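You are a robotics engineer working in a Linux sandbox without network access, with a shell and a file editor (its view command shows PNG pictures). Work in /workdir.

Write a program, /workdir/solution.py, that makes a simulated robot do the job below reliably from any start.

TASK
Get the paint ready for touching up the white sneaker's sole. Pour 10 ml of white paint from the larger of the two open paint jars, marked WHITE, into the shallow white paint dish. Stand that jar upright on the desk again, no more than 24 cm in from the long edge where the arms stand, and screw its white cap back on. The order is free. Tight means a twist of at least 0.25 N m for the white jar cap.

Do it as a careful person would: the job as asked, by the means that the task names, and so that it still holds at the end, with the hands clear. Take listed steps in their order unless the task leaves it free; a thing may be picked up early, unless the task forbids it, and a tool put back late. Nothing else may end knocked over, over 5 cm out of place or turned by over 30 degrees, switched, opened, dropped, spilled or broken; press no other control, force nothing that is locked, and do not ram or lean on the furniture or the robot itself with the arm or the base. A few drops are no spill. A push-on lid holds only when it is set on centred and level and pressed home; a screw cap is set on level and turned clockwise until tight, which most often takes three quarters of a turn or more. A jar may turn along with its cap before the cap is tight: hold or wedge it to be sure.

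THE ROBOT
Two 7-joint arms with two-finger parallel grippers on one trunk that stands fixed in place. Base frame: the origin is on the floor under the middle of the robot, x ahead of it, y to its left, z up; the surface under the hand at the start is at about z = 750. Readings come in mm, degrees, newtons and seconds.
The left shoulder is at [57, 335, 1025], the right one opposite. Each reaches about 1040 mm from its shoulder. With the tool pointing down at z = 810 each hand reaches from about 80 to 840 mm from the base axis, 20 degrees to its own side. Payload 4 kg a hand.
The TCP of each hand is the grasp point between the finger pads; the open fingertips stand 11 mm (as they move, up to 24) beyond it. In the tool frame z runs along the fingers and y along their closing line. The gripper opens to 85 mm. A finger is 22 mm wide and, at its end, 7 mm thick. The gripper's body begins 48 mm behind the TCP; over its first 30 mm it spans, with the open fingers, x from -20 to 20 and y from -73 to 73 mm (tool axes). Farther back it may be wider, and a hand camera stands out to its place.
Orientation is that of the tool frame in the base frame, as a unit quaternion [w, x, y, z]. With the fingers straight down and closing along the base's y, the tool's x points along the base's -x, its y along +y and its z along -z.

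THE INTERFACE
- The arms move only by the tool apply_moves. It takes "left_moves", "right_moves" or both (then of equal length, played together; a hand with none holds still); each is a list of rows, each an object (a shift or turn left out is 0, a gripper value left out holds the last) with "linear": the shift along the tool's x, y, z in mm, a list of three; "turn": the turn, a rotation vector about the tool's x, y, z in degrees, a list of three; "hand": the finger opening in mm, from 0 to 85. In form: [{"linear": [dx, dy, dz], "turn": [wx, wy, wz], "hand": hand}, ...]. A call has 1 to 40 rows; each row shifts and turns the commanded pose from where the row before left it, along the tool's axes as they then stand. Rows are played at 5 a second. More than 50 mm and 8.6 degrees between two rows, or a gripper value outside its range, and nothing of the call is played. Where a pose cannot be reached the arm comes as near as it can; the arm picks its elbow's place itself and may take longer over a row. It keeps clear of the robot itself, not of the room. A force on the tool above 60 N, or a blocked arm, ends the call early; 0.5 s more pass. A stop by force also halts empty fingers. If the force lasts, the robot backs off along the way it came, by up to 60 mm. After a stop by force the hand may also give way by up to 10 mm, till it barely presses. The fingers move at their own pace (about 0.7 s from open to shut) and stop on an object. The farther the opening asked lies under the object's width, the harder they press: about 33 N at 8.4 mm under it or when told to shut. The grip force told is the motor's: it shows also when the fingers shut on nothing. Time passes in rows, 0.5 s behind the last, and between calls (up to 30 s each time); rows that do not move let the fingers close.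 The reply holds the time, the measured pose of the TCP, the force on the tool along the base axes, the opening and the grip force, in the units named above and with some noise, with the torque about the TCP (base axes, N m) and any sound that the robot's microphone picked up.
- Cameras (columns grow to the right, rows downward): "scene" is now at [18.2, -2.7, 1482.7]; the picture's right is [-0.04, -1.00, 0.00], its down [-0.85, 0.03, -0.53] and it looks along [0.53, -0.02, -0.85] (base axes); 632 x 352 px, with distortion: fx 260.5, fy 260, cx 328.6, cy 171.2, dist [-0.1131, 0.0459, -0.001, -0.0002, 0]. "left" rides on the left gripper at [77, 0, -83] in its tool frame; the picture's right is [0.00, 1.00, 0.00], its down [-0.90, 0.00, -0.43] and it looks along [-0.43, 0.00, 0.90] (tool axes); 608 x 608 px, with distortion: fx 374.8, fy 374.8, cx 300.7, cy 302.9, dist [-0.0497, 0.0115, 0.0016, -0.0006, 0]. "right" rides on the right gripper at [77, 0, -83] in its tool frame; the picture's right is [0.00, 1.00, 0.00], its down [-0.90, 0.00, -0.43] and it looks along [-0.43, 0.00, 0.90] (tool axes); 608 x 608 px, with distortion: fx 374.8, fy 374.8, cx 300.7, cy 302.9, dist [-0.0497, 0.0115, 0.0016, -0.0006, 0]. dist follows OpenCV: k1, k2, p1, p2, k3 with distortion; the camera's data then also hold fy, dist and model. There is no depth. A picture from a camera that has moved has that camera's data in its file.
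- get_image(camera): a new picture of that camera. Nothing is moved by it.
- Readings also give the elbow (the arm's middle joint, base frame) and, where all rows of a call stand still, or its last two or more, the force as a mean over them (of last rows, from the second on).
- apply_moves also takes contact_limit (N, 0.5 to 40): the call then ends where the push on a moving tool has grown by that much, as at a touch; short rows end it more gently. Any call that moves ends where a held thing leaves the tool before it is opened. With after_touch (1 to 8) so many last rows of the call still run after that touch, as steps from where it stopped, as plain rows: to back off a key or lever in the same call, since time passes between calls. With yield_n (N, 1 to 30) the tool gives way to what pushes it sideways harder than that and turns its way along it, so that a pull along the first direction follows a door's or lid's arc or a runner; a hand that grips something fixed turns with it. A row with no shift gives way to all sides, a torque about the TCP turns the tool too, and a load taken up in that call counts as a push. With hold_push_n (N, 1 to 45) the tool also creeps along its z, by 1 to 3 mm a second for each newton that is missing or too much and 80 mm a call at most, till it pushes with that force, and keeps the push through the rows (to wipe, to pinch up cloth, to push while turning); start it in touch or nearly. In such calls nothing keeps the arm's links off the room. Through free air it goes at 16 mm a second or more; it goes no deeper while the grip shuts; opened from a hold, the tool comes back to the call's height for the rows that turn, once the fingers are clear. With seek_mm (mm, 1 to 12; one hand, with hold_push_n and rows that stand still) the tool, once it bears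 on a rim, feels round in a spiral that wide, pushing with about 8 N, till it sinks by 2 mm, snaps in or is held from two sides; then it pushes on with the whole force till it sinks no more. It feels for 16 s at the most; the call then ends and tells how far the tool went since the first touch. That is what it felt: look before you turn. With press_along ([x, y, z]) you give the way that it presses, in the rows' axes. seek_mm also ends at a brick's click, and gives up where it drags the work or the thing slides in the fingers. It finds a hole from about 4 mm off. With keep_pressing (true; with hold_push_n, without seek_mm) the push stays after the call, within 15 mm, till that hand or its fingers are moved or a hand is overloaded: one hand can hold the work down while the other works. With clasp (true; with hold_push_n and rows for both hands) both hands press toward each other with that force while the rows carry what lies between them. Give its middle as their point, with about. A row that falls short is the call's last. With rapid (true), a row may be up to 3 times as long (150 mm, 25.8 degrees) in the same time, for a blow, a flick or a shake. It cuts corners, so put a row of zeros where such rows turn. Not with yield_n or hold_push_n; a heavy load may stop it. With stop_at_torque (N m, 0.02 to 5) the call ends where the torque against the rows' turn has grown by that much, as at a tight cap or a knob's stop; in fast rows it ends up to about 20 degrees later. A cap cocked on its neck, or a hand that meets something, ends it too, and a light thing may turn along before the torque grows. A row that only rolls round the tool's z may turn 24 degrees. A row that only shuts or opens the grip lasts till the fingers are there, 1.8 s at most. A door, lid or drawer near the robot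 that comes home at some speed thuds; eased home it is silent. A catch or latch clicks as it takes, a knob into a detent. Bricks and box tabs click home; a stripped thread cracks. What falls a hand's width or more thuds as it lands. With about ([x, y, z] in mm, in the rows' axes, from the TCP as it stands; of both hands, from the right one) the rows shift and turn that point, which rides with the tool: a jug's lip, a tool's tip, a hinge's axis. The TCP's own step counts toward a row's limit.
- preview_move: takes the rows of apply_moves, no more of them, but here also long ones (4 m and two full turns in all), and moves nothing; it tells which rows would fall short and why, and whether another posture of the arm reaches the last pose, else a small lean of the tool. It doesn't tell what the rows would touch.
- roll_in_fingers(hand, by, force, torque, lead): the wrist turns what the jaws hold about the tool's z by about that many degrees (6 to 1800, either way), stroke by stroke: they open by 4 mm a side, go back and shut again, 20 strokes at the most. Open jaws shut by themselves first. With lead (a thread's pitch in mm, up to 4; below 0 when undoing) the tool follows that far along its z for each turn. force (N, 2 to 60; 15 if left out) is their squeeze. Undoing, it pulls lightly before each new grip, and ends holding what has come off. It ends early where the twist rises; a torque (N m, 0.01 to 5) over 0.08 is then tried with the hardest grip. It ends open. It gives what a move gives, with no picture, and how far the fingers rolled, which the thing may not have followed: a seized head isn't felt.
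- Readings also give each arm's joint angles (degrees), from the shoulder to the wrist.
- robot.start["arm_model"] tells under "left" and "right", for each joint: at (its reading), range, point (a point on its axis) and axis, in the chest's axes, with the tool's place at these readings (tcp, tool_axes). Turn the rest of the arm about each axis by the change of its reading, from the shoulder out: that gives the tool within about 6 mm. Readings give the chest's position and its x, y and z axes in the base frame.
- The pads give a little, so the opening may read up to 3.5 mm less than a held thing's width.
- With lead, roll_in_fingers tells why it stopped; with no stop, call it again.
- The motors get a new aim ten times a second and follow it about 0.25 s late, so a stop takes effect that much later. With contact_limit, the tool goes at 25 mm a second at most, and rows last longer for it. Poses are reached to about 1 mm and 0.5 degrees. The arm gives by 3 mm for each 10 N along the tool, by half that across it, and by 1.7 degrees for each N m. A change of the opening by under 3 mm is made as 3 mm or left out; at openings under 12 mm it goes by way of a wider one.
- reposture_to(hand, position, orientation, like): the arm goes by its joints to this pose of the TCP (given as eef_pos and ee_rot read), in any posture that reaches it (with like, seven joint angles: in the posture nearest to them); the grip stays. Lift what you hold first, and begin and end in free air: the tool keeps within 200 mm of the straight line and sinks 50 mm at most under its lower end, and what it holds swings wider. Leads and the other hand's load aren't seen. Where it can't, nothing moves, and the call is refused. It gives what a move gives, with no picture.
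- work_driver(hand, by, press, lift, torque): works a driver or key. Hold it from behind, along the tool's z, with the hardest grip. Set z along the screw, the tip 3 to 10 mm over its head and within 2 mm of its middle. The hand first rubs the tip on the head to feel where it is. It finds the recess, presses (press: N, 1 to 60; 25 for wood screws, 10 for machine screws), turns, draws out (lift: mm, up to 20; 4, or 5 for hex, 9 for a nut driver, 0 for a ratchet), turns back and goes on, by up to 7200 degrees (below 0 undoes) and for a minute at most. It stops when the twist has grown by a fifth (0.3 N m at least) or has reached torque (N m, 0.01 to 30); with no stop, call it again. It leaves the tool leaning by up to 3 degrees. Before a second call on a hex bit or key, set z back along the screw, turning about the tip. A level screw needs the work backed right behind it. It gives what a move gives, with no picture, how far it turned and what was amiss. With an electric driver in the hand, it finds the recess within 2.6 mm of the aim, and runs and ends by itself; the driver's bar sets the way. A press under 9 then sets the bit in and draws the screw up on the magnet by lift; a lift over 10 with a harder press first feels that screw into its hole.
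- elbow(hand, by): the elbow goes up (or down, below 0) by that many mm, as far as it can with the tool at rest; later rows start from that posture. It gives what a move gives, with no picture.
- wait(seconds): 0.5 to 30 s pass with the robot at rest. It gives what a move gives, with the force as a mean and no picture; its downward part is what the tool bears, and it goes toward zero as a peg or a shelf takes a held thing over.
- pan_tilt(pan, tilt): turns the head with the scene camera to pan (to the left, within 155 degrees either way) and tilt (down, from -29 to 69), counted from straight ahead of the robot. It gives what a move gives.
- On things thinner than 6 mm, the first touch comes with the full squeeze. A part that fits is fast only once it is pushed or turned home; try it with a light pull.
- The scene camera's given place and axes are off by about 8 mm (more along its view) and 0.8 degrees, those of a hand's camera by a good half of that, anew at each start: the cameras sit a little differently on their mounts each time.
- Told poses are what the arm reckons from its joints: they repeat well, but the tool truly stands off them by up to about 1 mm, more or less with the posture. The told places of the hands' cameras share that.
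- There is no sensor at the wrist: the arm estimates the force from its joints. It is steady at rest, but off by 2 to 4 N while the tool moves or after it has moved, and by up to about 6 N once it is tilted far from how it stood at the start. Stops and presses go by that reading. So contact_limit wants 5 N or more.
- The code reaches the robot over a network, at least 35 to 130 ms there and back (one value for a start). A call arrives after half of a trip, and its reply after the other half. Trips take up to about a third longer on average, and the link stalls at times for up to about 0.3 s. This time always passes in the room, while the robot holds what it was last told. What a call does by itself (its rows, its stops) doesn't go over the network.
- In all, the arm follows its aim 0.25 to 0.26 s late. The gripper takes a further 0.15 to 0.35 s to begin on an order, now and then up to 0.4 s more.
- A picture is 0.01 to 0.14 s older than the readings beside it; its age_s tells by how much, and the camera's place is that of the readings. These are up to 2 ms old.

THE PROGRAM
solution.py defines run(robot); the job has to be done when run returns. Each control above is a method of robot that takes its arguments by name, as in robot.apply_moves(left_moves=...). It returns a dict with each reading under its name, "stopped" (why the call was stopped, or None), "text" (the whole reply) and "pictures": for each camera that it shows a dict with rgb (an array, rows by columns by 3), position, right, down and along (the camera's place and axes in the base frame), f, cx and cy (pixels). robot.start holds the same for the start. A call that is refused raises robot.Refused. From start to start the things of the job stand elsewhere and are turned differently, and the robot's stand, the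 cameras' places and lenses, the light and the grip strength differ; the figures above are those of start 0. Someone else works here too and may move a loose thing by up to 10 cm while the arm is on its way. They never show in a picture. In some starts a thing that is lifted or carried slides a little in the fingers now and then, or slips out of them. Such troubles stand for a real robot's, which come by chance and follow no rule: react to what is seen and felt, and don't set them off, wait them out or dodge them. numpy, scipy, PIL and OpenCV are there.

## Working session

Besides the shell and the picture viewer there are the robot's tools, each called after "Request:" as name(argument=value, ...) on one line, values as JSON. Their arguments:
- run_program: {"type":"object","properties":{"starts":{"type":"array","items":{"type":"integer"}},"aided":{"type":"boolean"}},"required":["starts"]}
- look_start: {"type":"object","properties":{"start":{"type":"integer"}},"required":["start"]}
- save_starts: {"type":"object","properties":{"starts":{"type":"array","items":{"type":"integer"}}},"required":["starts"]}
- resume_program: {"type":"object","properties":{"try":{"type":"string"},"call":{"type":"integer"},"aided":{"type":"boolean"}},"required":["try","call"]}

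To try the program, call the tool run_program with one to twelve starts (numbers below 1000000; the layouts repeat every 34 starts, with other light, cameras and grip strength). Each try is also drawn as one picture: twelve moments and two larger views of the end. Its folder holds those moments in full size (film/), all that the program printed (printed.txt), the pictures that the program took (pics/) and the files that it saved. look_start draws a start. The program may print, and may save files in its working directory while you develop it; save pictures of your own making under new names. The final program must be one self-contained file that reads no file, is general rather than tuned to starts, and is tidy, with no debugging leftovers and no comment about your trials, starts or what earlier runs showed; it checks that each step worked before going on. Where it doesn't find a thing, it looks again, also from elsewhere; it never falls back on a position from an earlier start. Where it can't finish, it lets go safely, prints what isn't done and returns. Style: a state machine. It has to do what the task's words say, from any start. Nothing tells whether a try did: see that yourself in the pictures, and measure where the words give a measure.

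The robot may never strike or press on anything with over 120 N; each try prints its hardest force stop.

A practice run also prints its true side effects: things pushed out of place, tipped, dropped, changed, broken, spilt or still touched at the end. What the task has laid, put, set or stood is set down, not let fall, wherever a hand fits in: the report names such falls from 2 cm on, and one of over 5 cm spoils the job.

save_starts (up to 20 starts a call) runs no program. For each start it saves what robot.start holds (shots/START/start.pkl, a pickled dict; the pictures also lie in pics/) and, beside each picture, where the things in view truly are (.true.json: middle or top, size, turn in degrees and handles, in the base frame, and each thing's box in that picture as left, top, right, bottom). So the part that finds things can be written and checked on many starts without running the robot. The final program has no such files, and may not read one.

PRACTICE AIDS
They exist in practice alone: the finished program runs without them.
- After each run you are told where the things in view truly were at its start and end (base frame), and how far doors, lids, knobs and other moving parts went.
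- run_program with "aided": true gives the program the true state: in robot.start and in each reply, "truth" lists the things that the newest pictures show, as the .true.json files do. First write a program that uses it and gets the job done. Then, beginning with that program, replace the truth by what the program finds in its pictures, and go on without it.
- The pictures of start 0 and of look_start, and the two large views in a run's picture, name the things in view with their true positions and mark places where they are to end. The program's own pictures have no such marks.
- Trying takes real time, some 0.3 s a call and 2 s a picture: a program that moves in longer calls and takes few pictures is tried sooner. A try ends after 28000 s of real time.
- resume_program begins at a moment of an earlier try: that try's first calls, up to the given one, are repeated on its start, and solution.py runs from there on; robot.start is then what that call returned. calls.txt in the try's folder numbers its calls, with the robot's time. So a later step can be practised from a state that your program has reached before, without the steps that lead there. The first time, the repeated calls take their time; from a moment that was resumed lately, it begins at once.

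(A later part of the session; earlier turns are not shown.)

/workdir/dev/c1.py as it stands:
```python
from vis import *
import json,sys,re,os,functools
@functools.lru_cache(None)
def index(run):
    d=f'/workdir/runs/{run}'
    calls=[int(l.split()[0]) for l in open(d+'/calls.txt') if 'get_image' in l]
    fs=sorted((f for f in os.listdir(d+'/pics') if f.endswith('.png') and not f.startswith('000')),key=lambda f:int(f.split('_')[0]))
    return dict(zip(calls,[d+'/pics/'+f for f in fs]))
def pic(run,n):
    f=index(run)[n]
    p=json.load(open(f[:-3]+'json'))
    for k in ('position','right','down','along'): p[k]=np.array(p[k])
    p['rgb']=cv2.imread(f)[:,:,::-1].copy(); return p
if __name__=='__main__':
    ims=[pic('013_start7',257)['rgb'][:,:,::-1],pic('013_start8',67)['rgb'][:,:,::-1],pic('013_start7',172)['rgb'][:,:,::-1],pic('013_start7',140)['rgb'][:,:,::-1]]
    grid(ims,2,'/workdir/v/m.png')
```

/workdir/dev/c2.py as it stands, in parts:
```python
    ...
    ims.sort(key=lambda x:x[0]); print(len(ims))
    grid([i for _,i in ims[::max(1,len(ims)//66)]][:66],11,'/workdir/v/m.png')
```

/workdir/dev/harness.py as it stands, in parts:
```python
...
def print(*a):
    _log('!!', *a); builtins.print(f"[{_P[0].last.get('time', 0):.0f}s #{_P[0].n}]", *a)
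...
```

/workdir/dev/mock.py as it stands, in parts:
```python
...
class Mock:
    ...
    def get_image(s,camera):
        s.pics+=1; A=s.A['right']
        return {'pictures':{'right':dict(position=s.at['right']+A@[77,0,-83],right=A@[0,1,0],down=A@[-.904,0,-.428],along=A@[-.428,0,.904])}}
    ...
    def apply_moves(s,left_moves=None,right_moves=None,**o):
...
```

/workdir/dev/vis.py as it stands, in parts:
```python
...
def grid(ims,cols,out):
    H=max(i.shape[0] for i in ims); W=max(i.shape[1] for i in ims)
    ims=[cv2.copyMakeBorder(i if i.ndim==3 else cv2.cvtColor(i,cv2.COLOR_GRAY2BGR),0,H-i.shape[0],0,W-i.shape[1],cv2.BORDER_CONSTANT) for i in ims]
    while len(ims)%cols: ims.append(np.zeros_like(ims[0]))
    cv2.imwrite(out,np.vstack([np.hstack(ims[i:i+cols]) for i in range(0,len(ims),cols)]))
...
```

Request:
run_program(starts=[8,7,3,4,5,9], aided=true)

```text
start 8: the program ran to its end; ended at 345 s after 249 calls; force stops 0; side effects: none; picture: runs/014_start8/film.png
truly, at the start (base frame, mm): white paint jar middle [408.0, -10.0, 771.0], turned -148.0 degrees; white paint dish middle [382.0, -356.0, 764.0], turned -14.0 degrees; bare desk edge top [330.0, -75.0, 750.0], turned -180.0 degrees; red paint brush middle [485.0, -432.0, 838.0], turned 179.0 degrees; yellow paint brush middle [484.0, -419.0, 837.0], turned -178.0 degrees; yellow jar cap middle [484.0, 146.0, 789.0], turned -90.0 degrees; brush pot middle [505.0, -425.0, 800.0], turned 180.0 degrees; red jar cap middle [547.0, 166.0, 789.0], turned -90.0 degrees; yellow paint jar middle [484.0, 146.0, 771.0], turned -90.0 degrees; black jar cap middle [486.0, 222.0, 789.0], turned -90.0 degrees; wax dauber middle [492.0, -342.0, 785.0], turned -180.0 degrees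; red paint jar middle [547.0, 166.0, 771.0], turned -90.0 degrees; green jar cap middle [610.0, 178.0, 789.0], turned -90.0 degrees; black paint jar middle [486.0, 222.0, 771.0], turned -90.0 degrees; white jar cap middle [330.0, 130.0, 756.0], turned -180.0 degrees; rinsing cup middle [496.0, -263.0, 793.0], turned 180.0 degrees
truly, at the end (base frame, mm): white paint jar middle [271.0, 220.0, 771.0], turned 11.0 degrees; white paint dish middle [380.0, -356.0, 764.0], turned -13.0 degrees; bare desk edge top [330.0, -75.0, 750.0], turned -180.0 degrees; kitchen scale middle [590.0, -750.0, 759.0], turned -90.0 degrees; kitchen scale tare button middle [504.0, -805.0, 769.0], slid to -0.0 (shut 0.0, open 2.0); small spray bottle middle [530.0, 570.0, 862.0], turned -150.0 degrees; brown sneaker middle [630.0, -535.0, 801.0], turned -176.0 degrees; sponge middle [520.0, 430.0, 766.0]; white shoelace middle [596.0, -905.0, 752.0]; spare caps drawer middle [875.0, -718.0, 894.0], slid to 0.0 (shut 0.0, open 120.0); red paint brush middle [485.0, -432.0, 838.0], turned 179.0 degrees; eyelets drawer middle [875.0, -718.0, 832.0], slid to 0.0 (shut 0.0, open 120.0); white jar cap middle [271.0, 220.0, 789.0], turned -97.0 degrees; yellow paint brush middle [484.0, -419.0, 837.0], turned -178.0 degrees; water bottle middle [530.0, 720.0, 856.0], turned -180.0 degrees; spares chest middle [880.0, -785.0, 845.0], turned -180.0 degrees
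truly, parts that move: left desk drawer slides from 0 (shut) to 220 (open) mm: 0 at the start, 0 to 0 on the way, 0 at the end; middle desk drawer slides from 0 (shut) to 220 (open) mm: 0 at the start, 0 to 0 on the way, 0 at the end; kitchen scale tare button slides from 0 (shut) to 2 (open) mm: -0 at the start, -0 to -0 on the way, -0 at the end; spare caps drawer slides from 0 (shut) to 120 (open) mm: 0 at the start, 0 to 0 on the way, 0 at the end; eyelets drawer slides from 0 (shut) to 120 (open) mm: 0 at the start, 0 to 0 on the way, 0 at the end; right desk drawer slides from 0 (shut) to 220 (open) mm: 0 at the start, 0 to 0 on the way, 0 at the end; chalk drawer slides from 0 (shut) to 120 (open) mm: 0 at the start, 0 to 0 on the way, 0 at the end
[345s #249] Done: 12 g of paint are in the dish, and the jar is shut tight.

start 7: the program ran to its end; ended at 457 s after 338 calls; force stops 0; side effects: none; picture: runs/014_start7/film.png
truly, at the start (base frame, mm): white paint jar middle [333.0, -102.0, 771.0], turned -37.0 degrees; white paint dish middle [259.0, -291.0, 764.0], turned -117.0 degrees; bare desk edge top [330.0, -75.0, 750.0], turned 180.0 degrees; red paint brush middle [484.0, -432.0, 838.0], turned 179.0 degrees; yellow paint brush middle [484.0, -419.0, 837.0], turned -178.0 degrees; yellow jar cap middle [484.0, 146.0, 789.0], turned -90.0 degrees; brush pot middle [505.0, -425.0, 800.0], turned 180.0 degrees; white jar cap middle [330.0, 130.0, 756.0], turned 180.0 degrees; folded cleaning cloth middle [555.0, 10.0, 753.0], its own corners [[617.0, 80.0, 751.0], [610.0, 80.0, 753.0], [611.0, 76.0, 754.0], [615.0, 73.0, 756.0]], 27% lying open; yellow paint jar middle [484.0, 146.0, 771.0], turned -90.0 degrees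; wax dauber middle [492.0, -342.0, 785.0], turned 180.0 degrees; red jar cap middle [547.0, 166.0, 789.0], turned -90.0 degrees; rinsing cup middle [496.0, -263.0, 793.0], turned 180.0 degrees; black jar cap middle [486.0, 222.0, 789.0], turned -90.0 degrees; red paint jar middle [547.0, 166.0, 771.0], turned -90.0 degrees; open wax tin middle [590.0, -395.0, 760.0], turned 180.0 degrees
truly, at the end (base frame, mm): white paint jar middle [271.0, 222.0, 771.0], turned -80.0 degrees; white paint dish middle [258.0, -292.0, 764.0], turned -123.0 degrees; bare desk edge top [330.0, -75.0, 750.0], turned 180.0 degrees; kitchen scale middle [590.0, -750.0, 759.0], turned -90.0 degrees; kitchen scale tare button middle [504.0, -805.0, 769.0], slid to -0.0 (shut 0.0, open 2.0); small spray bottle middle [530.0, 570.0, 862.0], turned -150.0 degrees; brown sneaker middle [629.0, -535.0, 801.0], turned -176.0 degrees; sponge middle [520.0, 430.0, 766.0]; white shoelace middle [595.0, -905.0, 752.0]; red paint brush middle [484.0, -432.0, 838.0], turned 179.0 degrees; eyelets drawer middle [875.0, -719.0, 832.0], slid to 0.0 (shut 0.0, open 120.0); white jar cap middle [271.0, 222.0, 789.0], turned -96.0 degrees; yellow paint brush middle [484.0, -419.0, 837.0], turned -178.0 degrees; water bottle middle [530.0, 720.0, 856.0], turned 180.0 degrees; spares chest middle [880.0, -785.0, 845.0], turned 180.0 degrees; chalk stick middle [847.0, -691.0, 764.0], turned -174.0 degrees
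truly, parts that move: left desk drawer slides from 0 (shut) to 220 (open) mm: 0 at the start, 0 to 0 on the way, 0 at the end; middle desk drawer slides from 0 (shut) to 220 (open) mm: 0 at the start, 0 to 0 on the way, 0 at the end; kitchen scale tare button slides from 0 (shut) to 2 (open) mm: -0 at the start, -0 to -0 on the way, -0 at the end; chalk drawer slides from 0 (shut) to 120 (open) mm: 0 at the start, 0 to 0 on the way, 0 at the end; eyelets drawer slides from 0 (shut) to 120 (open) mm: 0 at the start, 0 to 0 on the way, 0 at the end; right desk drawer slides from 0 (shut) to 220 (open) mm: 0 at the start, 0 to 0 on the way, 0 at the end
[72s #45] DISH_TO_SCALE: the dish slipped in the fingers
[230s #174] POUR: the jar slipped in the fingers
[275s #206] STAND_JAR: the jar slipped in the fingers
[302s #230] DISH_HOME: the right hand did not arrive (out of reach)
[457s #338] Done: 12 g of paint are in the dish, and the jar is shut tight.

start 3: the program ran to its end; ended at 564 s after 415 calls; force stops 0; side effects: none; picture: runs/014_start3/film.png
truly, at the start (base frame, mm): white paint jar middle [358.0, 2.0, 771.0], turned -121.0 degrees; white paint dish middle [370.0, -387.0, 764.0], turned -76.0 degrees; bare desk edge top [330.0, -125.0, 750.0], turned -180.0 degrees; red paint brush middle [485.0, -482.0, 838.0], turned 179.0 degrees; yellow paint brush middle [484.0, -469.0, 837.0], turned -178.0 degrees; brush pot middle [505.0, -475.0, 800.0], turned 180.0 degrees; wax dauber middle [492.0, -392.0, 785.0], turned -180.0 degrees; yellow jar cap middle [484.0, 96.0, 789.0], turned -90.0 degrees; red jar cap middle [547.0, 116.0, 789.0], turned -90.0 degrees; rinsing cup middle [496.0, -313.0, 793.0], turned 180.0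 degrees; green jar cap middle [610.0, 128.0, 789.0], turned -90.0 degrees; folded cleaning cloth middle [555.0, -40.0, 753.0], its own corners [[617.0, 30.0, 751.0], [610.0, 31.0, 753.0], [611.0, 27.0, 754.0], [615.0, 23.0, 756.0]], 27% lying open; yellow paint jar middle [484.0, 96.0, 771.0], turned -90.0 degrees; red paint jar middle [547.0, 116.0, 771.0], turned -90.0 degrees; open wax tin middle [590.0, -445.0, 760.0], turned 180.0 degrees; black jar cap middle [486.0, 172.0, 789.0], turned -90.0 degrees
truly, at the end (base frame, mm): white paint jar middle [274.0, 169.0, 771.0], turned 74.0 degrees; white paint dish middle [370.0, -387.0, 764.0], turned -97.0 degrees; bare desk edge top [330.0, -125.0, 750.0], turned -180.0 degrees; kitchen scale middle [590.0, -800.0, 759.0], turned -90.0 degrees; small spray bottle middle [530.0, 520.0, 862.0], turned -150.0 degrees; kitchen scale tare button middle [504.0, -855.0, 769.0], slid to -0.0 (shut 0.0, open 2.0); brown sneaker middle [630.0, -585.0, 801.0], turned -176.0 degrees; red paint brush middle [485.0, -482.0, 838.0], turned 179.0 degrees; yellow paint brush middle [484.0, -469.0, 837.0], turned -178.0 degrees; water bottle middle [530.0, 670.0, 856.0], turned -180.0 degrees; sponge middle [520.0, 380.0, 766.0]; brush pot middle [505.0, -475.0, 800.0], turned 180.0 degrees; eyelets drawer middle [875.0, -768.0, 832.0], slid to 0.0 (shut 0.0, open 120.0); spares chest middle [880.0, -835.0, 845.0], turned -180.0 degrees; white jar cap middle [274.0, 169.0, 789.0], turned -84.0 degrees; open wax tin middle [590.0, -445.0, 760.0], turned 180.0 degrees
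truly, parts that move: left desk drawer slides from 0 (shut) to 220 (open) mm: 0 at the start, 0 to 0 on the way, 0 at the end; middle desk drawer slides from 0 (shut) to 220 (open) mm: 0 at the start, 0 to 0 on the way, 0 at the end; right desk drawer slides from 0 (shut) to 220 (open) mm: 0 at the start, 0 to 0 on the way, 0 at the end; kitchen scale tare button slides from 0 (shut) to 2 (open) mm: -0 at the start, -0 to -0 on the way, -0 at the end; eyelets drawer slides from 0 (shut) to 120 (open) mm: 0 at the start, 0 to 0 on the way, 0 at the end; chalk drawer slides from 0 (shut) to 120 (open) mm: 0 at the start, 0 to 0 on the way, 0 at the end
[69s #44] DISH_TO_SCALE: the dish slipped in the fingers
[107s #73] DISH_TO_SCALE: the dish slipped in the fingers
[199s #137] POUR: the jar slipped in the fingers
[248s #175] POUR: the jar slipped in the fingers
[296s #209] POUR: the jar slipped in the fingers
[564s #415] Done: 13 g of paint are in the dish, and the jar is shut tight.

start 4: the program ran to its end; ended at 368 s after 263 calls; force stops 0; side effects: paint dish was pushed out of place; picture: runs/014_start4/film.png
truly, at the start (base frame, mm): white paint jar middle [404.0, -134.0, 771.0], turned 157.0 degrees; white paint dish middle [299.0, -184.0, 764.0], turned 117.0 degrees; bare desk edge top [330.0, -125.0, 750.0], turned -180.0 degrees; red paint brush middle [485.0, -482.0, 838.0], turned 179.0 degrees; yellow paint brush middle [484.0, -469.0, 837.0], turned -178.0 degrees; yellow jar cap middle [484.0, 96.0, 789.0], turned -90.0 degrees; white jar cap middle [330.0, 80.0, 756.0], turned -180.0 degrees; yellow paint jar middle [484.0, 96.0, 771.0], turned -90.0 degrees; black jar cap middle [486.0, 172.0, 789.0], turned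 -90.0 degrees; brush pot middle [505.0, -475.0, 800.0], turned 180.0 degrees; red jar cap middle [547.0, 116.0, 789.0], turned -90.0 degrees; wax dauber middle [492.0, -392.0, 785.0], turned -180.0 degrees; black paint jar middle [486.0, 172.0, 771.0], turned -90.0 degrees; red paint jar middle [547.0, 116.0, 771.0], turned -90.0 degrees; rinsing cup middle [496.0, -313.0, 793.0], turned 180.0 degrees; folded cleaning cloth middle [555.0, -40.0, 753.0], its own corners [[617.0, 30.0, 751.0], [610.0, 31.0, 753.0], [611.0, 27.0, 754.0], [615.0, 23.0, 756.0]], 27% lying open
truly, at the end (base frame, mm): white paint jar middle [273.0, 172.0, 771.0], turned -39.0 degrees; white paint dish middle [255.0, -101.0, 764.0], turned -141.0 degrees; bare desk edge top [330.0, -125.0, 750.0], turned -180.0 degrees; kitchen scale middle [590.0, -800.0, 759.0], turned -90.0 degrees; small spray bottle middle [530.0, 520.0, 862.0], turned -150.0 degrees; kitchen scale tare button middle [504.0, -855.0, 769.0], slid to -0.0 (shut 0.0, open 2.0); brown sneaker middle [630.0, -585.0, 801.0], turned -176.0 degrees; red paint brush middle [485.0, -482.0, 838.0], turned 179.0 degrees; water bottle middle [530.0, 670.0, 856.0], turned -180.0 degrees; yellow paint brush middle [484.0, -469.0, 837.0], turned -178.0 degrees; sponge middle [520.0, 380.0, 766.0]; brush pot middle [505.0, -475.0, 800.0], turned 180.0 degrees; eyelets drawer middle [875.0, -768.0, 832.0], slid to 0.0 (shut 0.0, open 120.0); spares chest middle [880.0, -835.0, 845.0], turned -180.0 degrees; white jar cap middle [273.0, 172.0, 789.0], turned -86.0 degrees; left desk drawer middle [309.0, 435.0, 633.0], slid to 0.0 (shut 0.0, open 220.0)
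truly, parts that move: left desk drawer slides from 0 (shut) to 220 (open) mm: 0 at the start, 0 to 0 on the way, 0 at the end; middle desk drawer slides from 0 (shut) to 220 (open) mm: 0 at the start, 0 to 0 on the way, 0 at the end; small spray bottle trigger turns from 0 (shut) to 20 (open) degrees: -0 at the start, -0 to -0 on the way, -0 at the end; kitchen scale tare button slides from 0 (shut) to 2 (open) mm: -0 at the start, -0 to -0 on the way, -0 at the end; eyelets drawer slides from 0 (shut) to 120 (open) mm: 0 at the start, 0 to 0 on the way, 0 at the end; chalk drawer slides from 0 (shut) to 120 (open) mm: 0 at the start, 0 to 0 on the way, 0 at the end
[63s #41] DISH_TO_SCALE: the right fingers did not shut on the dish
[368s #263] Done: 12 g of paint are in the dish, and the jar is shut tight.

start 5: the program ran to its end; ended at 345 s after 242 calls; force stops 0; side effects: none; picture: runs/014_start5/film.png
truly, at the start (base frame, mm): white paint jar middle [449.0, 74.0, 771.0], turned 144.0 degrees; white paint dish middle [284.0, -256.0, 764.0], turned 71.0 degrees; bare desk edge top [330.0, -75.0, 750.0], turned 180.0 degrees; yellow paint brush middle [484.0, -419.0, 837.0], turned -178.0 degrees; red paint brush middle [484.0, -432.0, 838.0], turned 179.0 degrees; rinsing cup middle [496.0, -263.0, 793.0], turned 180.0 degrees; wax dauber middle [492.0, -342.0, 785.0], turned 180.0 degrees; brush pot middle [505.0, -425.0, 800.0], turned 180.0 degrees; yellow jar cap middle [484.0, 146.0, 789.0], turned -90.0 degrees; red jar cap middle [547.0, 166.0, 789.0], turned -90.0 degrees; black jar cap middle [486.0, 222.0, 789.0], turned -90.0 degrees; yellow paint jar middle [484.0, 146.0, 771.0], turned -90.0 degrees; open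 wax tin middle [590.0, -395.0, 760.0], turned 180.0 degrees; red paint jar middle [547.0, 166.0, 771.0], turned -90.0 degrees; green jar cap middle [610.0, 178.0, 789.0], turned -90.0 degrees; black paint jar middle [486.0, 222.0, 771.0], turned -90.0 degrees
truly, at the end (base frame, mm): white paint jar middle [274.0, 220.0, 771.0], turned -51.0 degrees; white paint dish middle [287.0, -256.0, 764.0], turned 71.0 degrees; bare desk edge top [330.0, -75.0, 750.0], turned 180.0 degrees; kitchen scale middle [590.0, -750.0, 759.0], turned -90.0 degrees; kitchen scale tare button middle [504.0, -805.0, 769.0], slid to -0.0 (shut 0.0, open 2.0); small spray bottle middle [530.0, 570.0, 862.0], turned -150.0 degrees; brown sneaker middle [629.0, -535.0, 801.0], turned -176.0 degrees; sponge middle [520.0, 430.0, 766.0]; spare caps drawer middle [875.0, -719.0, 894.0], slid to 0.0 (shut 0.0, open 120.0); white shoelace middle [595.0, -905.0, 752.0]; red paint brush middle [484.0, -432.0, 838.0], turned 179.0 degrees; yellow paint brush middle [484.0, -419.0, 837.0], turned -178.0 degrees; eyelets drawer middle [875.0, -719.0, 832.0], slid to 0.0 (shut 0.0, open 120.0); white jar cap middle [274.0, 220.0, 789.0], turned -93.0 degrees; water bottle middle [530.0, 720.0, 856.0], turned 180.0 degrees; brush pot middle [505.0, -425.0, 800.0], turned 180.0 degrees
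truly, parts that move: left desk drawer slides from 0 (shut) to 220 (open) mm: 0 at the start, 0 to 0 on the way, 0 at the end; middle desk drawer slides from 0 (shut) to 220 (open) mm: 0 at the start, 0 to 0 on the way, 0 at the end; kitchen scale tare button slides from 0 (shut) to 2 (open) mm: -0 at the start, -0 to -0 on the way, -0 at the end; spare caps drawer slides from 0 (shut) to 120 (open) mm: 0 at the start, 0 to 0 on the way, 0 at the end; eyelets drawer slides from 0 (shut) to 120 (open) mm: 0 at the start, 0 to 0 on the way, 0 at the end; right desk drawer slides from 0 (shut) to 220 (open) mm: 0 at the start, 0 to 0 on the way, 0 at the end; chalk drawer slides from 0 (shut) to 120 (open) mm: 0 at the start, 0 to 0 on the way, 0 at the end
[345s #242] Done: 13 g of paint are in the dish, and the jar is shut tight.

start 9: the program ran to its end; ended at 334 s after 249 calls; force stops 0; side effects: none; picture: runs/014_start9/film.png
truly, at the start (base frame, mm): white paint jar middle [231.0, -27.0, 771.0], turned -177.0 degrees; white paint dish middle [261.0, -249.0, 764.0], turned -87.0 degrees; bare desk edge top [330.0, -125.0, 750.0], turned 180.0 degrees; red paint brush middle [484.0, -482.0, 838.0], turned 179.0 degrees; yellow paint brush middle [484.0, -469.0, 837.0], turned -178.0 degrees; yellow jar cap middle [484.0, 96.0, 789.0], turned -90.0 degrees; red jar cap middle [547.0, 116.0, 789.0], turned -90.0 degrees; black jar cap middle [486.0, 172.0, 789.0], turned -90.0 degrees; yellow paint jar middle [484.0, 96.0, 771.0], turned -90.0 degrees; brush pot middle [505.0, -475.0, 800.0], turned 180.0 degrees; red paint jar middle [547.0, 116.0, 771.0], turned -90.0 degrees; black paint jar middle [486.0, 172.0, 771.0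], turned -90.0 degrees; green jar cap middle [610.0, 128.0, 789.0], turned -90.0 degrees; wax dauber middle [492.0, -392.0, 785.0], turned 180.0 degrees; white jar cap middle [330.0, 80.0, 756.0], turned 180.0 degrees; rinsing cup middle [496.0, -313.0, 793.0], turned 180.0 degrees
truly, at the end (base frame, mm): white paint jar middle [276.0, 175.0, 771.0], turned 130.0 degrees; white paint dish middle [263.0, -250.0, 764.0], turned -88.0 degrees; bare desk edge top [330.0, -125.0, 750.0], turned 180.0 degrees; kitchen scale middle [590.0, -800.0, 759.0], turned -90.0 degrees; small spray bottle middle [530.0, 520.0, 862.0], turned -150.0 degrees; kitchen scale tare button middle [504.0, -855.0, 769.0], slid to -0.0 (shut 0.0, open 2.0); brown sneaker middle [629.0, -585.0, 801.0], turned -176.0 degrees; red paint brush middle [484.0, -482.0, 838.0], turned 179.0 degrees; water bottle middle [530.0, 670.0, 856.0], turned 180.0 degrees; sponge middle [520.0, 380.0, 766.0]; yellow paint brush middle [484.0, -469.0, 837.0], turned -178.0 degrees; brush pot middle [505.0, -475.0, 800.0], turned 180.0 degrees; eyelets drawer middle [875.0, -769.0, 832.0], slid to 0.0 (shut 0.0, open 120.0); white jar cap middle [276.0, 175.0, 789.0], turned -116.0 degrees; spares chest middle [880.0, -835.0, 845.0], turned 180.0 degrees; left desk drawer middle [309.0, 435.0, 633.0], slid to 0.0 (shut 0.0, open 220.0)
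truly, parts that move: left desk drawer slides from 0 (shut) to 220 (open) mm: 0 at the start, 0 to 0 on the way, 0 at the end; middle desk drawer slides from 0 (shut) to 220 (open) mm: 0 at the start, 0 to 0 on the way, 0 at the end; right desk drawer slides from 0 (shut) to 220 (open) mm: 0 at the start, 0 to 0 on the way, 0 at the end; kitchen scale tare button slides from 0 (shut) to 2 (open) mm: -0 at the start, -0 to -0 on the way, -0 at the end; eyelets drawer slides from 0 (shut) to 120 (open) mm: 0 at the start, 0 to 0 on the way, 0 at the end; chalk drawer slides from 0 (shut) to 120 (open) mm: 0 at the start, 0 to 0 on the way, 0 at the end
[334s #249] Done: 12 g of paint are in the dish, and the jar is shut tight.
```

```bash
cd /workdir; grep -n -B14 -A8 "did not shut" runs/014_start4/log.txt | cut -c1-200; grep "best dish\|sight dish" runs/014_start4/log.txt; echo; grep -B6 -A5 "did not arrive" runs/014_start7/log.txt | cut -c1-200;  grep "best dish\|sight dish" runs/014_start7/log.txt; ls runs/014_start4/film
```

```text
44-#34 pic [('jar', [404.0, -134.0, 771.0], 0), ('dish', [299.0, -184.0, 764.0], 0), ('cap', [330.0, 80.0, 756.0], 0)]
45-#35 49.2 r n4 [356.9, 231.8, 1011.2] -89.9 89.8 w 85.2 0.0 F [-1.5, 0.0, 1.2] Tz -0.18 J [53, 54, -36, 34, 29, 98, -162] 
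46-#36 pic [('jar', [404.0, -134.0, 771.0], 0), ('dish', [299.0, -184.0, 764.0], 0), ('cap', [330.0, 80.0, 756.0], 0)]
47-   best dish 0.8 [298.7, -182.3, 779.0] ('err', [-0.3, 1.7])
48-   best jar 0.69 [403.7, -132.3, 792.0] ('err', [-0.3, 1.7])
49-   best cap 0.92 [329.7, 81.8, 762.0] ('err', [-0.3, 1.8])
50-== dish_to_scale 202.7
51-#37 57.9 r n35 [299.9, -181.0, 839.6] 165.1 80.0 w 85.2 0.2 F [-1.2, -0.6, 0.7] Tz -0.07 J [-21, 82, -106, 126, 65, 92, 58] 
52-#38 pic [('jar', [404.0, -134.0, 771.0], 0), ('dish', [299.0, -184.0, 764.0], 0), ('cap', [330.0, 80.0, 756.0], 0)]
53-   spot dish 0.66
54-   sight dish [298.8, -183.2, 779.0] ('err', [-0.2, 0.8])
55-#39 58.9 r n1 [299.0, -182.8, 817.2] 165.1 80.0 w 85.2 0.1 F [-0.5, 0.4, 0.0] Tz 0.0 J [-21, 83, -103, 127, 68, 92, 57] 
56-#40 61.3 r n9 [299.1, -183.3, 772.9] 165.1 79.9 w 85.2 0.0 F [-1.2, 0.1, 0.7] Tz 0.11 J [-22, 89, -98, 129, 76, 90, 57] 
57-#41 63.0 r n1 [299.9, -185.0, 775.4] 164.7 80.3 w 0.0 33.1 F [-1.9, -5.5, 10.1] Tz -0.14 J [-21, 88, -99, 129, 75, 90, 56] 
58:!! DISH_TO_SCALE: the right fingers did not shut on the dish
59-== recover 202.7
60-#42 65.0 r n1 [300.0, -185.2, 775.6] 164.7 80.4 w 64.5 0.0 F [-1.4, -0.2, -0.2] Tz -0.13 J [-21, 88, -99, 129, 75, 90, 56] 
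61-#43 66.3 r n3 [299.3, -184.0, 842.5] 164.6 80.0 w 64.5 0.0 F [-0.8, 0.1, -0.6] Tz -0.08 J [-22, 81, -107, 126, 64, 93, 58] 
62-#44 67.5 r n3 [299.3, -184.4, 950.5] 164.6 80.1 w 64.5 0.0 F [-0.3, 0.6, -0.5] Tz 0.16 J [-23, 70, -118, 116, 50, 99, 61] 
63-== survey 202.7
64-#45 74.7 r n32 [356.3, 231.4, 1010.6] -90.0 90.2 w 85.2 0.0 F [-0.6, -0.1, 0.1] Tz 0.09 J [53, 52, -32, 36, 25, 96, -162] 
65-#46 pic [('jar', [404.0, -134.0, 771.0], 0), ('dish', [253.0, -101.0, 764.0], 0), ('cap', [330.0, 80.0, 756.0], 0)]
66-#47 76.8 r n4 [358.9, 71.6, 1010.1] -89.8 90.0 w 85.2 0.0 F [-2.4, 0.6, 1.1] Tz 0.02 J [31, 33, -39, 76, 21, 78, -160] 
   best dish -inf False 
   best dish 0.8 [298.7, -182.3, 779.0] ('err', [-0.3, 1.7])
   sight dish [298.8, -183.2, 779.0] ('err', [-0.2, 0.8])
   best dish 0.83 [252.7, -100.3, 779.0] ('err', [-0.3, 0.7])
   sight dish [253.1, -100.1, 779.0] ('err', [0.1, 0.9])
   best dish 0.77 [586.2, -745.0, 797.0] ('err', [0.2, 2.0])
   sight dish [586.0, -746.5, 797.0] ('err', [0.0, 0.5])
   best dish 0.8 [586.2, -745.0, 797.0] ('err', [0.2, 2.0])
   sight dish [585.9, -745.3, 797.0] ('err', [-0.1, 1.7])
   sight dish [254.3, -100.0, 779.0] ('err', [-0.7, 1.0])
   best dish 0.77 [254.7, -100.3, 779.0] ('err', [-0.3, 0.7])
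   best dish 0.76 [254.7, -99.3, 779.0] ('err', [-0.3, 1.7])

#229 pic [('jar', [272.0, 221.0, 771.0], 0), ('dish', [586.0, -701.0, 782.0], 0)]
   best dish 0.76 [585.9, -701.1, 797.0] ('err', [-0.1, -0.1])
   best jar 0.82 [271.9, 221.0, 792.0] ('err', [-0.1, 0.0])
   best cap 0.96 [329.9, 129.0, 762.0] ('err', [-0.1, -1.0])
== dish_home 201.9
#230 301.6 r n18 [572.2, -703.4, 978.1] -29.6 99.7 w 85.3 0.1 F [1.3, 1.7, 0.8] Tz 0.01 J [-35, 65, 9, 10, -7, 115, 7] 
!! DISH_HOME: the right hand did not arrive (out of reach)
== recover 201.9
== survey 201.9
#231 304.3 r n9 [579.2, -714.8, 1009.8] -90.2 90.0 w 85.3 0.1 F [0.0, 2.3, 0.1] Tz -0.01 J [-34, 53, 12, 30, -10, 98, -50] 
#232 pic [('jar', [272.0, 221.0, 771.0], 0), ('dish', [586.0, -701.0, 782.0], 0)]
#233 306.2 r n5 [356.2, -694.2, 1011.3] -89.9 89.9 w 85.3 0.0 F [1.0, 2.2, 0.4] Tz 0.02 J [-41, 24, 14, 84, -6, 74, -34] 
   best dish 0.73 [262.0, -292.0, 779.0] ('err', [3.0, -1.0])
   best dish 0.74 [258.9, -291.6, 779.0] ('err', [-0.1, -0.6])
   sight dish [259.3, -291.6, 779.0] ('err', [0.3, -0.6])
   best dish 0.8 [352.9, -699.1, 779.0] ('err', [0.9, 0.9])
   sight dish [351.9, -700.0, 779.0] ('err', [-0.1, -0.0])
   best dish 0.73 [585.9, -701.1, 797.0] ('err', [-0.1, -0.1])
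   sight dish [586.2, -702.2, 797.0] ('err', [0.2, -1.2])
   best dish 0.71 [585.9, -700.1, 797.0] ('err', [-0.1, 0.9])
   best dish 0.76 [585.9, -701.1, 797.0] ('err', [-0.1, -0.1])
   best dish 0.76 [585.9, -701.1, 797.0] ('err', [-0.1, -0.1])
   sight dish [586.3, -700.9, 797.0] ('err', [0.3, 0.1])
   sight dish [258.6, -291.8, 779.0] ('err', [0.6, 0.2])
   best dish 0.72 [257.9, -291.6, 779.0] ('err', [-0.1, 0.4])
   best dish 0.75 [257.9, -292.6, 779.0] ('err', [-0.1, -0.6])
00_0s.png
01_24s.png
02_58s.png
03_80s.png
04_98s.png
05_128s.png
06_150s.png
07_188s.png
08_223s.png
09_265s.png
10_327s.png
11_368s.png
```

```bash
cd /workdir/dev; cat > c4.py <<'E'
from c2 import *
ix=index('014_start4'); ks=[k for k in ix if 28<=k<=62]; print(ks)
ims=[]
for n in (30,38,55,57):
    n=min(ix,key=lambda k:abs(k-n)); im=pic('014_start4',n)['rgb'][:,:,::-1].copy(); im=cv2.resize(im,(400,400),interpolation=cv2.INTER_AREA); cv2.putText(im,str(n),(2,14),0,0.5,(0,0,255),1); ims.append(im)
grid(ims,4,'/workdir/v/m.png')
E
python3 c4.py
```

```text
[28, 30, 32, 34, 36, 38, 46, 48, 50, 52, 54, 56, 58, 60, 62]
```

View /workdir/v/m.png

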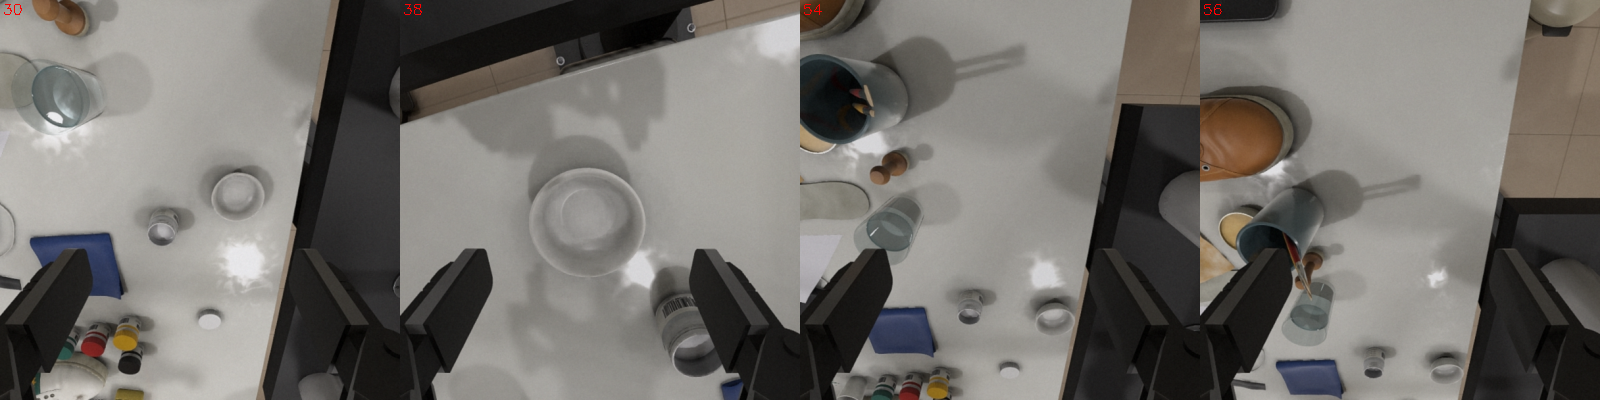

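```bash
cd /workdir; cat > solution.py <<'E'
def run(robot):
    def show(tag):
        r = robot.get_image(camera='right')
        print(tag, [(t['centre'], t.get('tilt'), t.get('yaw', t.get('turn'))) for t in r['truth'] if t['name'] == 'white paint dish'])
    show('down')
    for w in (78, 72, 0):
        r = robot.apply_moves(right_moves=[{'hand': w}])
        print(r['right_gripper_width'], r['right_ft_force'])
        show(w)
E
```

```text
(no output)
```

Request:
resume_program(try="014_start4", call=40, aided=true)

```text
start 4: the program ran to its end; ended at 65 s after 7 calls; force stops 0; side effects: paint dish was pushed out of place; picture: runs/015_start4/film.png
truly, at the start (base frame, mm): white paint jar middle [404.0, -134.0, 771.0], turned 157.0 degrees; white paint dish middle [299.0, -184.0, 764.0], turned 117.0 degrees; bare desk edge top [330.0, -125.0, 750.0], turned -180.0 degrees; red paint brush middle [485.0, -482.0, 838.0], turned 179.0 degrees; yellow paint brush middle [484.0, -469.0, 837.0], turned -178.0 degrees; yellow jar cap middle [484.0, 96.0, 789.0], turned -90.0 degrees; white jar cap middle [330.0, 80.0, 756.0], turned -180.0 degrees; yellow paint jar middle [484.0, 96.0, 771.0], turned -90.0 degrees; black jar cap middle [486.0, 172.0, 789.0], turned -90.0 degrees; brush pot middle [505.0, -475.0, 800.0], turned 180.0 degrees; red jar cap middle [547.0, 116.0, 789.0], turned -90.0 degrees; wax dauber middle [492.0, -392.0, 785.0], turned -180.0 degrees; black paint jar middle [486.0, 172.0, 771.0], turned -90.0 degrees; red paint jar middle [547.0, 116.0, 771.0], turned -90.0 degrees; rinsing cup middle [496.0, -313.0, 793.0], turned 180.0 degrees; folded cleaning cloth middle [555.0, -40.0, 753.0], its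 own corners [[617.0, 30.0, 751.0], [610.0, 31.0, 753.0], [611.0, 27.0, 754.0], [615.0, 23.0, 756.0]], 27% lying open
truly, at the end (base frame, mm): white paint jar middle [404.0, -134.0, 771.0], turned 157.0 degrees; white paint dish middle [264.0, -115.0, 764.0], turned 140.0 degrees; bare desk edge top [330.0, -125.0, 750.0], turned -180.0 degrees; middle desk drawer middle [309.0, -125.0, 633.0], slid to 0.0 (shut 0.0, open 220.0); rinsing cup middle [496.0, -313.0, 793.0], turned 180.0 degrees; white jar cap middle [330.0, 80.0, 756.0], turned -180.0 degrees; small spray bottle middle [530.0, 520.0, 862.0], turned -150.0 degrees; wax dauber middle [492.0, -392.0, 785.0], turned -180.0 degrees; folded cleaning cloth middle [555.0, -40.0, 753.0], its own corners [[617.0, 30.0, 751.0], [610.0, 31.0, 753.0], [611.0, 27.0, 754.0], [615.0, 23.0, 756.0]], 27% lying open; water bottle middle [530.0, 670.0, 856.0], turned -180.0 degrees; sponge middle [520.0, 380.0, 766.0]; yellow paint jar middle [484.0, 96.0, 771.0], turned -90.0 degrees; yellow jar cap middle [484.0, 96.0, 789.0], turned -90.0 degrees; yellow paint brush middle [484.0, -469.0, 837.0], turned -178.0 degrees; red paint brush middle [485.0, -482.0, 838.0], turned 179.0 degrees; brush pot middle [505.0, -475.0, 800.0], turned 180.0 degrees
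truly, parts that move: left desk drawer slides from 0 (shut) to 220 (open) mm: 0 at the start, 0 to 0 on the way, 0 at the end; middle desk drawer slides from 0 (shut) to 220 (open) mm: 0 at the start, 0 to 0 on the way, 0 at the end; spare caps drawer slides from 0 (shut) to 120 (open) mm: 0 at the start, 0 to 0 on the way, 0 at the end
down [([291.0, -115.0, 774.0], 45, 117.0)]
78.3 [-0.7, -0.1, 0.8]
78 [([293.0, -117.0, 775.0], 50, 113.0)]
72.3 [-0.9, 0.0, 0.5]
72 [([297.0, -120.0, 777.0], 60, 106.0)]
0.0 [-1.2, -3.3, 9.7]
0 [([264.0, -115.0, 764.0], 0, 140.0)]
```

```bash
cd /workdir; cat > solution.py <<'E'
def run(robot):
    def show(tag):
        r = robot.get_image(camera='right')
        print(tag, [(t['centre'], t.get('tilt'), t.get('turn')) for t in r['truth'] if t['name'] == 'white paint dish'])
    show('start')
    r = robot.apply_moves(right_moves=[{}]*3); show(r['time'])
    r = robot.apply_moves(right_moves=[{'linear': [-3.8, 0, 21.6]}]); show((r['time'], r['right_eef_pos']))
    r = robot.apply_moves(right_moves=[{}]*3); show(r['time'])
    for i in range(4):
        r = robot.apply_moves(right_moves=[{'linear': [-1.9, 0, 10.8]}]); show((r['time'], r['right_eef_pos']))
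E
```

```text
(no output)
```

Request:
resume_program(try="014_start4", call=38, aided=true)

```text
start 4: the program ran to its end; ended at 64 s after 15 calls; force stops 0; side effects: paint dish tipped; paint dish was pushed out of place; paint dish is still touched; picture: runs/016_start4/film.png
truly, at the start (base frame, mm): white paint jar middle [404.0, -134.0, 771.0], turned 157.0 degrees; white paint dish middle [299.0, -184.0, 764.0], turned 117.0 degrees; bare desk edge top [330.0, -125.0, 750.0], turned -180.0 degrees; red paint brush middle [485.0, -482.0, 838.0], turned 179.0 degrees; yellow paint brush middle [484.0, -469.0, 837.0], turned -178.0 degrees; yellow jar cap middle [484.0, 96.0, 789.0], turned -90.0 degrees; white jar cap middle [330.0, 80.0, 756.0], turned -180.0 degrees; yellow paint jar middle [484.0, 96.0, 771.0], turned -90.0 degrees; black jar cap middle [486.0, 172.0, 789.0], turned -90.0 degrees; brush pot middle [505.0, -475.0, 800.0], turned 180.0 degrees; red jar cap middle [547.0, 116.0, 789.0], turned -90.0 degrees; wax dauber middle [492.0, -392.0, 785.0], turned -180.0 degrees; black paint jar middle [486.0, 172.0, 771.0], turned -90.0 degrees; red paint jar middle [547.0, 116.0, 771.0], turned -90.0 degrees; rinsing cup middle [496.0, -313.0, 793.0], turned 180.0 degrees; folded cleaning cloth middle [555.0, -40.0, 753.0], its own corners [[617.0, 30.0, 751.0], [610.0, 31.0, 753.0], [611.0, 27.0, 754.0], [615.0, 23.0, 756.0]], 27% lying open
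truly, at the end (base frame, mm): white paint jar middle [404.0, -134.0, 771.0], turned 157.0 degrees; white paint dish middle [290.0, -113.0, 774.0], turned 117.0 degrees; bare desk edge top [330.0, -125.0, 750.0], turned -180.0 degrees; middle desk drawer middle [309.0, -125.0, 633.0], slid to 0.0 (shut 0.0, open 220.0); rinsing cup middle [496.0, -313.0, 793.0], turned 180.0 degrees; white jar cap middle [330.0, 80.0, 756.0], turned -180.0 degrees; small spray bottle middle [530.0, 520.0, 862.0], turned -150.0 degrees; wax dauber middle [492.0, -392.0, 785.0], turned -180.0 degrees; folded cleaning cloth middle [555.0, -40.0, 753.0], its own corners [[617.0, 30.0, 751.0], [610.0, 31.0, 753.0], [611.0, 27.0, 754.0], [615.0, 23.0, 756.0]], 27% lying open; water bottle middle [530.0, 670.0, 856.0], turned -180.0 degrees; yellow paint jar middle [484.0, 96.0, 771.0], turned -90.0 degrees; yellow jar cap middle [484.0, 96.0, 789.0], turned -90.0 degrees; sponge middle [520.0, 380.0, 766.0]; yellow paint brush middle [484.0, -469.0, 837.0], turned -178.0 degrees; red paint brush middle [485.0, -482.0, 838.0], turned 179.0 degrees; brush pot middle [505.0, -475.0, 800.0], turned 180.0 degrees
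truly, parts that move: left desk drawer slides from 0 (shut) to 220 (open) mm: 0 at the start, 0 to 0 on the way, 0 at the end; middle desk drawer slides from 0 (shut) to 220 (open) mm: 0 at the start, 0 to 0 on the way, 0 at the end; spare caps drawer slides from 0 (shut) to 120 (open) mm: 0 at the start, 0 to 0 on the way, 0 at the end
start [([299.0, -184.0, 764.0], 0, None)]
59.2 [([299.0, -184.0, 764.0], 0, None)]
(60.0, [299.8, -180.5, 817.8]) [([292.0, -123.0, 764.0], 0, None)]
61.2 [([291.0, -113.0, 764.0], 0, None)]
(62.0, [300.1, -180.6, 806.9]) [([291.0, -113.0, 764.0], 0, None)]
(62.8, [300.1, -180.9, 795.6]) [([291.0, -113.0, 764.0], 0, None)]
(63.6, [300.6, -180.8, 785.1]) [([288.0, -110.0, 769.0], 15, None)]
(64.4, [300.3, -180.6, 774.0]) [([290.0, -113.0, 774.0], 42, None)]
```

```bash
cd /workdir; cat > solution.py <<'E'
def run(robot):
    def show(tag):
        r = robot.get_image(camera='right')
        print(tag, [(t['centre'], t.get('tilt')) for t in r['truth'] if t['name'] == 'white paint dish'])
    for i in range(5):
        r = robot.apply_moves(right_moves=[{'linear': [-0.8, 0, 4.4]}]); show((r['time'], r['right_eef_pos']))
    r = robot.apply_moves(right_moves=[{'linear': [7, 0, -40]}]*2); show(r['time'])
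    r = robot.wait(seconds=3); show(r['time'])
E
grep "best dish\|sight dish" runs/013_start24/log.txt runs/013_start0/log.txt | cut -c1-90
```

```text
runs/013_start24/log.txt:   best dish 0.79 [269.8, -41.5, 779.0] ('err', [-1.2, -0.5])
runs/013_start24/log.txt:   sight dish [270.2, -41.4, 779.0] ('err', [-0.8, -0.4])
runs/013_start24/log.txt:   best dish 0.77 [254.8, -134.9, 779.0] ('err', [-1.2, 0.1])
runs/013_start24/log.txt:   sight dish [254.8, -135.4, 779.0] ('err', [-1.2, -0.4])
runs/013_start24/log.txt:   best dish 0.78 [351.8, -749.8, 779.0] ('err', [-0.2, 1.2])
runs/013_start24/log.txt:   sight dish [351.2, -750.3, 779.0] ('err', [-0.8, 0.7])
runs/013_start24/log.txt:   best dish 0.77 [432.3, -749.8, 779.0] ('err', [-0.7, 2.2])
runs/013_start24/log.txt:   sight dish [432.4, -751.0, 779.0] ('err', [-0.6, 1.0])
runs/013_start24/log.txt:   best dish 0.73 [586.3, -749.8, 797.0] ('err', [-0.7, 1.2])
runs/013_start24/log.txt:   sight dish [586.7, -751.4, 797.0] ('err', [-0.3, -0.4])
runs/013_start24/log.txt:   best dish 0.72 [586.3, -749.8, 797.0] ('err', [-0.7, 1.2])
runs/013_start24/log.txt:   sight dish [586.1, -750.3, 797.0] ('err', [-0.9, 0.7])
runs/013_start24/log.txt:   best dish 0.74 [249.8, -134.9, 779.0] ('err', [-1.2, 0.1])
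runs/013_start24/log.txt:   sight dish [250.1, -135.7, 779.0] ('err', [-0.9, -0.7])
runs/013_start24/log.txt:   sight dish [254.7, -136.6, 779.0] ('err', [-1.3, -0.6])
runs/013_start24/log.txt:   best dish 0.75 [254.8, -135.9, 779.0] ('err', [-1.2, 0.1])
runs/013_start24/log.txt:   best dish 0.76 [253.8, -134.9, 779.0] ('err', [-2.2, 1.1])
runs/013_start0/log.txt:   best dish 0.79 [397.5, -76.6, 779.0] ('err', [1.5, -0.6])
runs/013_start0/log.txt:   best dish 0.82 [453.5, -15.8, 779.0] ('err', [1.5, -1.8])
runs/013_start0/log.txt:   sight dish [452.5, -15.1, 779.0] ('err', [0.5, -1.1])
runs/013_start0/log.txt:   best dish 0.72 [636.5, -649.9, 797.0] ('err', [-0.5, 0.1])
runs/013_start0/log.txt:   sight dish [636.5, -651.2, 797.0] ('err', [-0.5, -1.2])
runs/013_start0/log.txt:   best dish 0.64 [636.5, -649.9, 797.0] ('err', [-0.5, 0.1])
runs/013_start0/log.txt:   sight dish [636.2, -650.9, 797.0] ('err', [-0.8, -0.9])
runs/013_start0/log.txt:   sight dish [452.0, -15.8, 779.0] ('err', [1.0, -0.8])
runs/013_start0/log.txt:   best dish 0.77 [452.5, -16.8, 779.0] ('err', [1.5, -1.8])
runs/013_start0/log.txt:   best dish 0.79 [452.5, -16.8, 779.0] ('err', [1.5, -1.8])
```

Request:
resume_program(try="014_start4", call=38, aided=true)

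```text
start 4: the program ran to its end; ended at 67 s after 14 calls; force stops 0; side effects: none; picture: runs/017_start4/film.png
truly, at the start (base frame, mm): white paint jar middle [404.0, -134.0, 771.0], turned 157.0 degrees; white paint dish middle [299.0, -184.0, 764.0], turned 117.0 degrees; bare desk edge top [330.0, -125.0, 750.0], turned -180.0 degrees; red paint brush middle [485.0, -482.0, 838.0], turned 179.0 degrees; yellow paint brush middle [484.0, -469.0, 837.0], turned -178.0 degrees; yellow jar cap middle [484.0, 96.0, 789.0], turned -90.0 degrees; white jar cap middle [330.0, 80.0, 756.0], turned -180.0 degrees; yellow paint jar middle [484.0, 96.0, 771.0], turned -90.0 degrees; black jar cap middle [486.0, 172.0, 789.0], turned -90.0 degrees; brush pot middle [505.0, -475.0, 800.0], turned 180.0 degrees; red jar cap middle [547.0, 116.0, 789.0], turned -90.0 degrees; wax dauber middle [492.0, -392.0, 785.0], turned -180.0 degrees; black paint jar middle [486.0, 172.0, 771.0], turned -90.0 degrees; red paint jar middle [547.0, 116.0, 771.0], turned -90.0 degrees; rinsing cup middle [496.0, -313.0, 793.0], turned 180.0 degrees; folded cleaning cloth middle [555.0, -40.0, 753.0], its own corners [[617.0, 30.0, 751.0], [610.0, 31.0, 753.0], [611.0, 27.0, 754.0], [615.0, 23.0, 756.0]], 27% lying open
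truly, at the end (base frame, mm): white paint jar middle [404.0, -134.0, 771.0], turned 157.0 degrees; white paint dish middle [291.0, -113.0, 764.0], turned 120.0 degrees; bare desk edge top [330.0, -125.0, 750.0], turned -180.0 degrees; rinsing cup middle [496.0, -313.0, 793.0], turned 180.0 degrees; small spray bottle middle [530.0, 520.0, 862.0], turned -150.0 degrees; middle desk drawer middle [309.0, -125.0, 633.0], slid to 0.0 (shut 0.0, open 220.0); white jar cap middle [330.0, 80.0, 756.0], turned -180.0 degrees; wax dauber middle [492.0, -392.0, 785.0], turned -180.0 degrees; folded cleaning cloth middle [555.0, -40.0, 753.0], its own corners [[617.0, 30.0, 751.0], [610.0, 31.0, 753.0], [611.0, 27.0, 754.0], [615.0, 23.0, 756.0]], 27% lying open; water bottle middle [530.0, 670.0, 856.0], turned -180.0 degrees; sponge middle [520.0, 380.0, 766.0]; yellow paint brush middle [484.0, -469.0, 837.0], turned -178.0 degrees; yellow jar cap middle [484.0, 96.0, 789.0], turned -90.0 degrees; red paint brush middle [485.0, -482.0, 838.0], turned 179.0 degrees; yellow paint jar middle [484.0, 96.0, 771.0], turned -90.0 degrees; brush pot middle [505.0, -475.0, 800.0], turned 180.0 degrees
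truly, parts that move: middle desk drawer slides from 0 (shut) to 220 (open) mm: 0 at the start, 0 to 0 on the way, 0 at the end; left desk drawer slides from 0 (shut) to 220 (open) mm: 0 at the start, 0 to 0 on the way, 0 at the end
(58.7, [300.6, -180.7, 835.3]) [([294.0, -146.0, 764.0], 0)]
(59.5, [299.7, -181.4, 830.6]) [([291.0, -113.0, 764.0], 0)]
(60.3, [300.6, -181.3, 826.0]) [([291.0, -113.0, 764.0], 0)]
(61.1, [300.9, -181.1, 821.5]) [([291.0, -113.0, 764.0], 0)]
(61.9, [300.8, -181.3, 817.0]) [([291.0, -113.0, 764.0], 0)]
63.1 [([291.0, -113.0, 764.0], 0)]
66.7 [([291.0, -113.0, 764.0], 0)]
```

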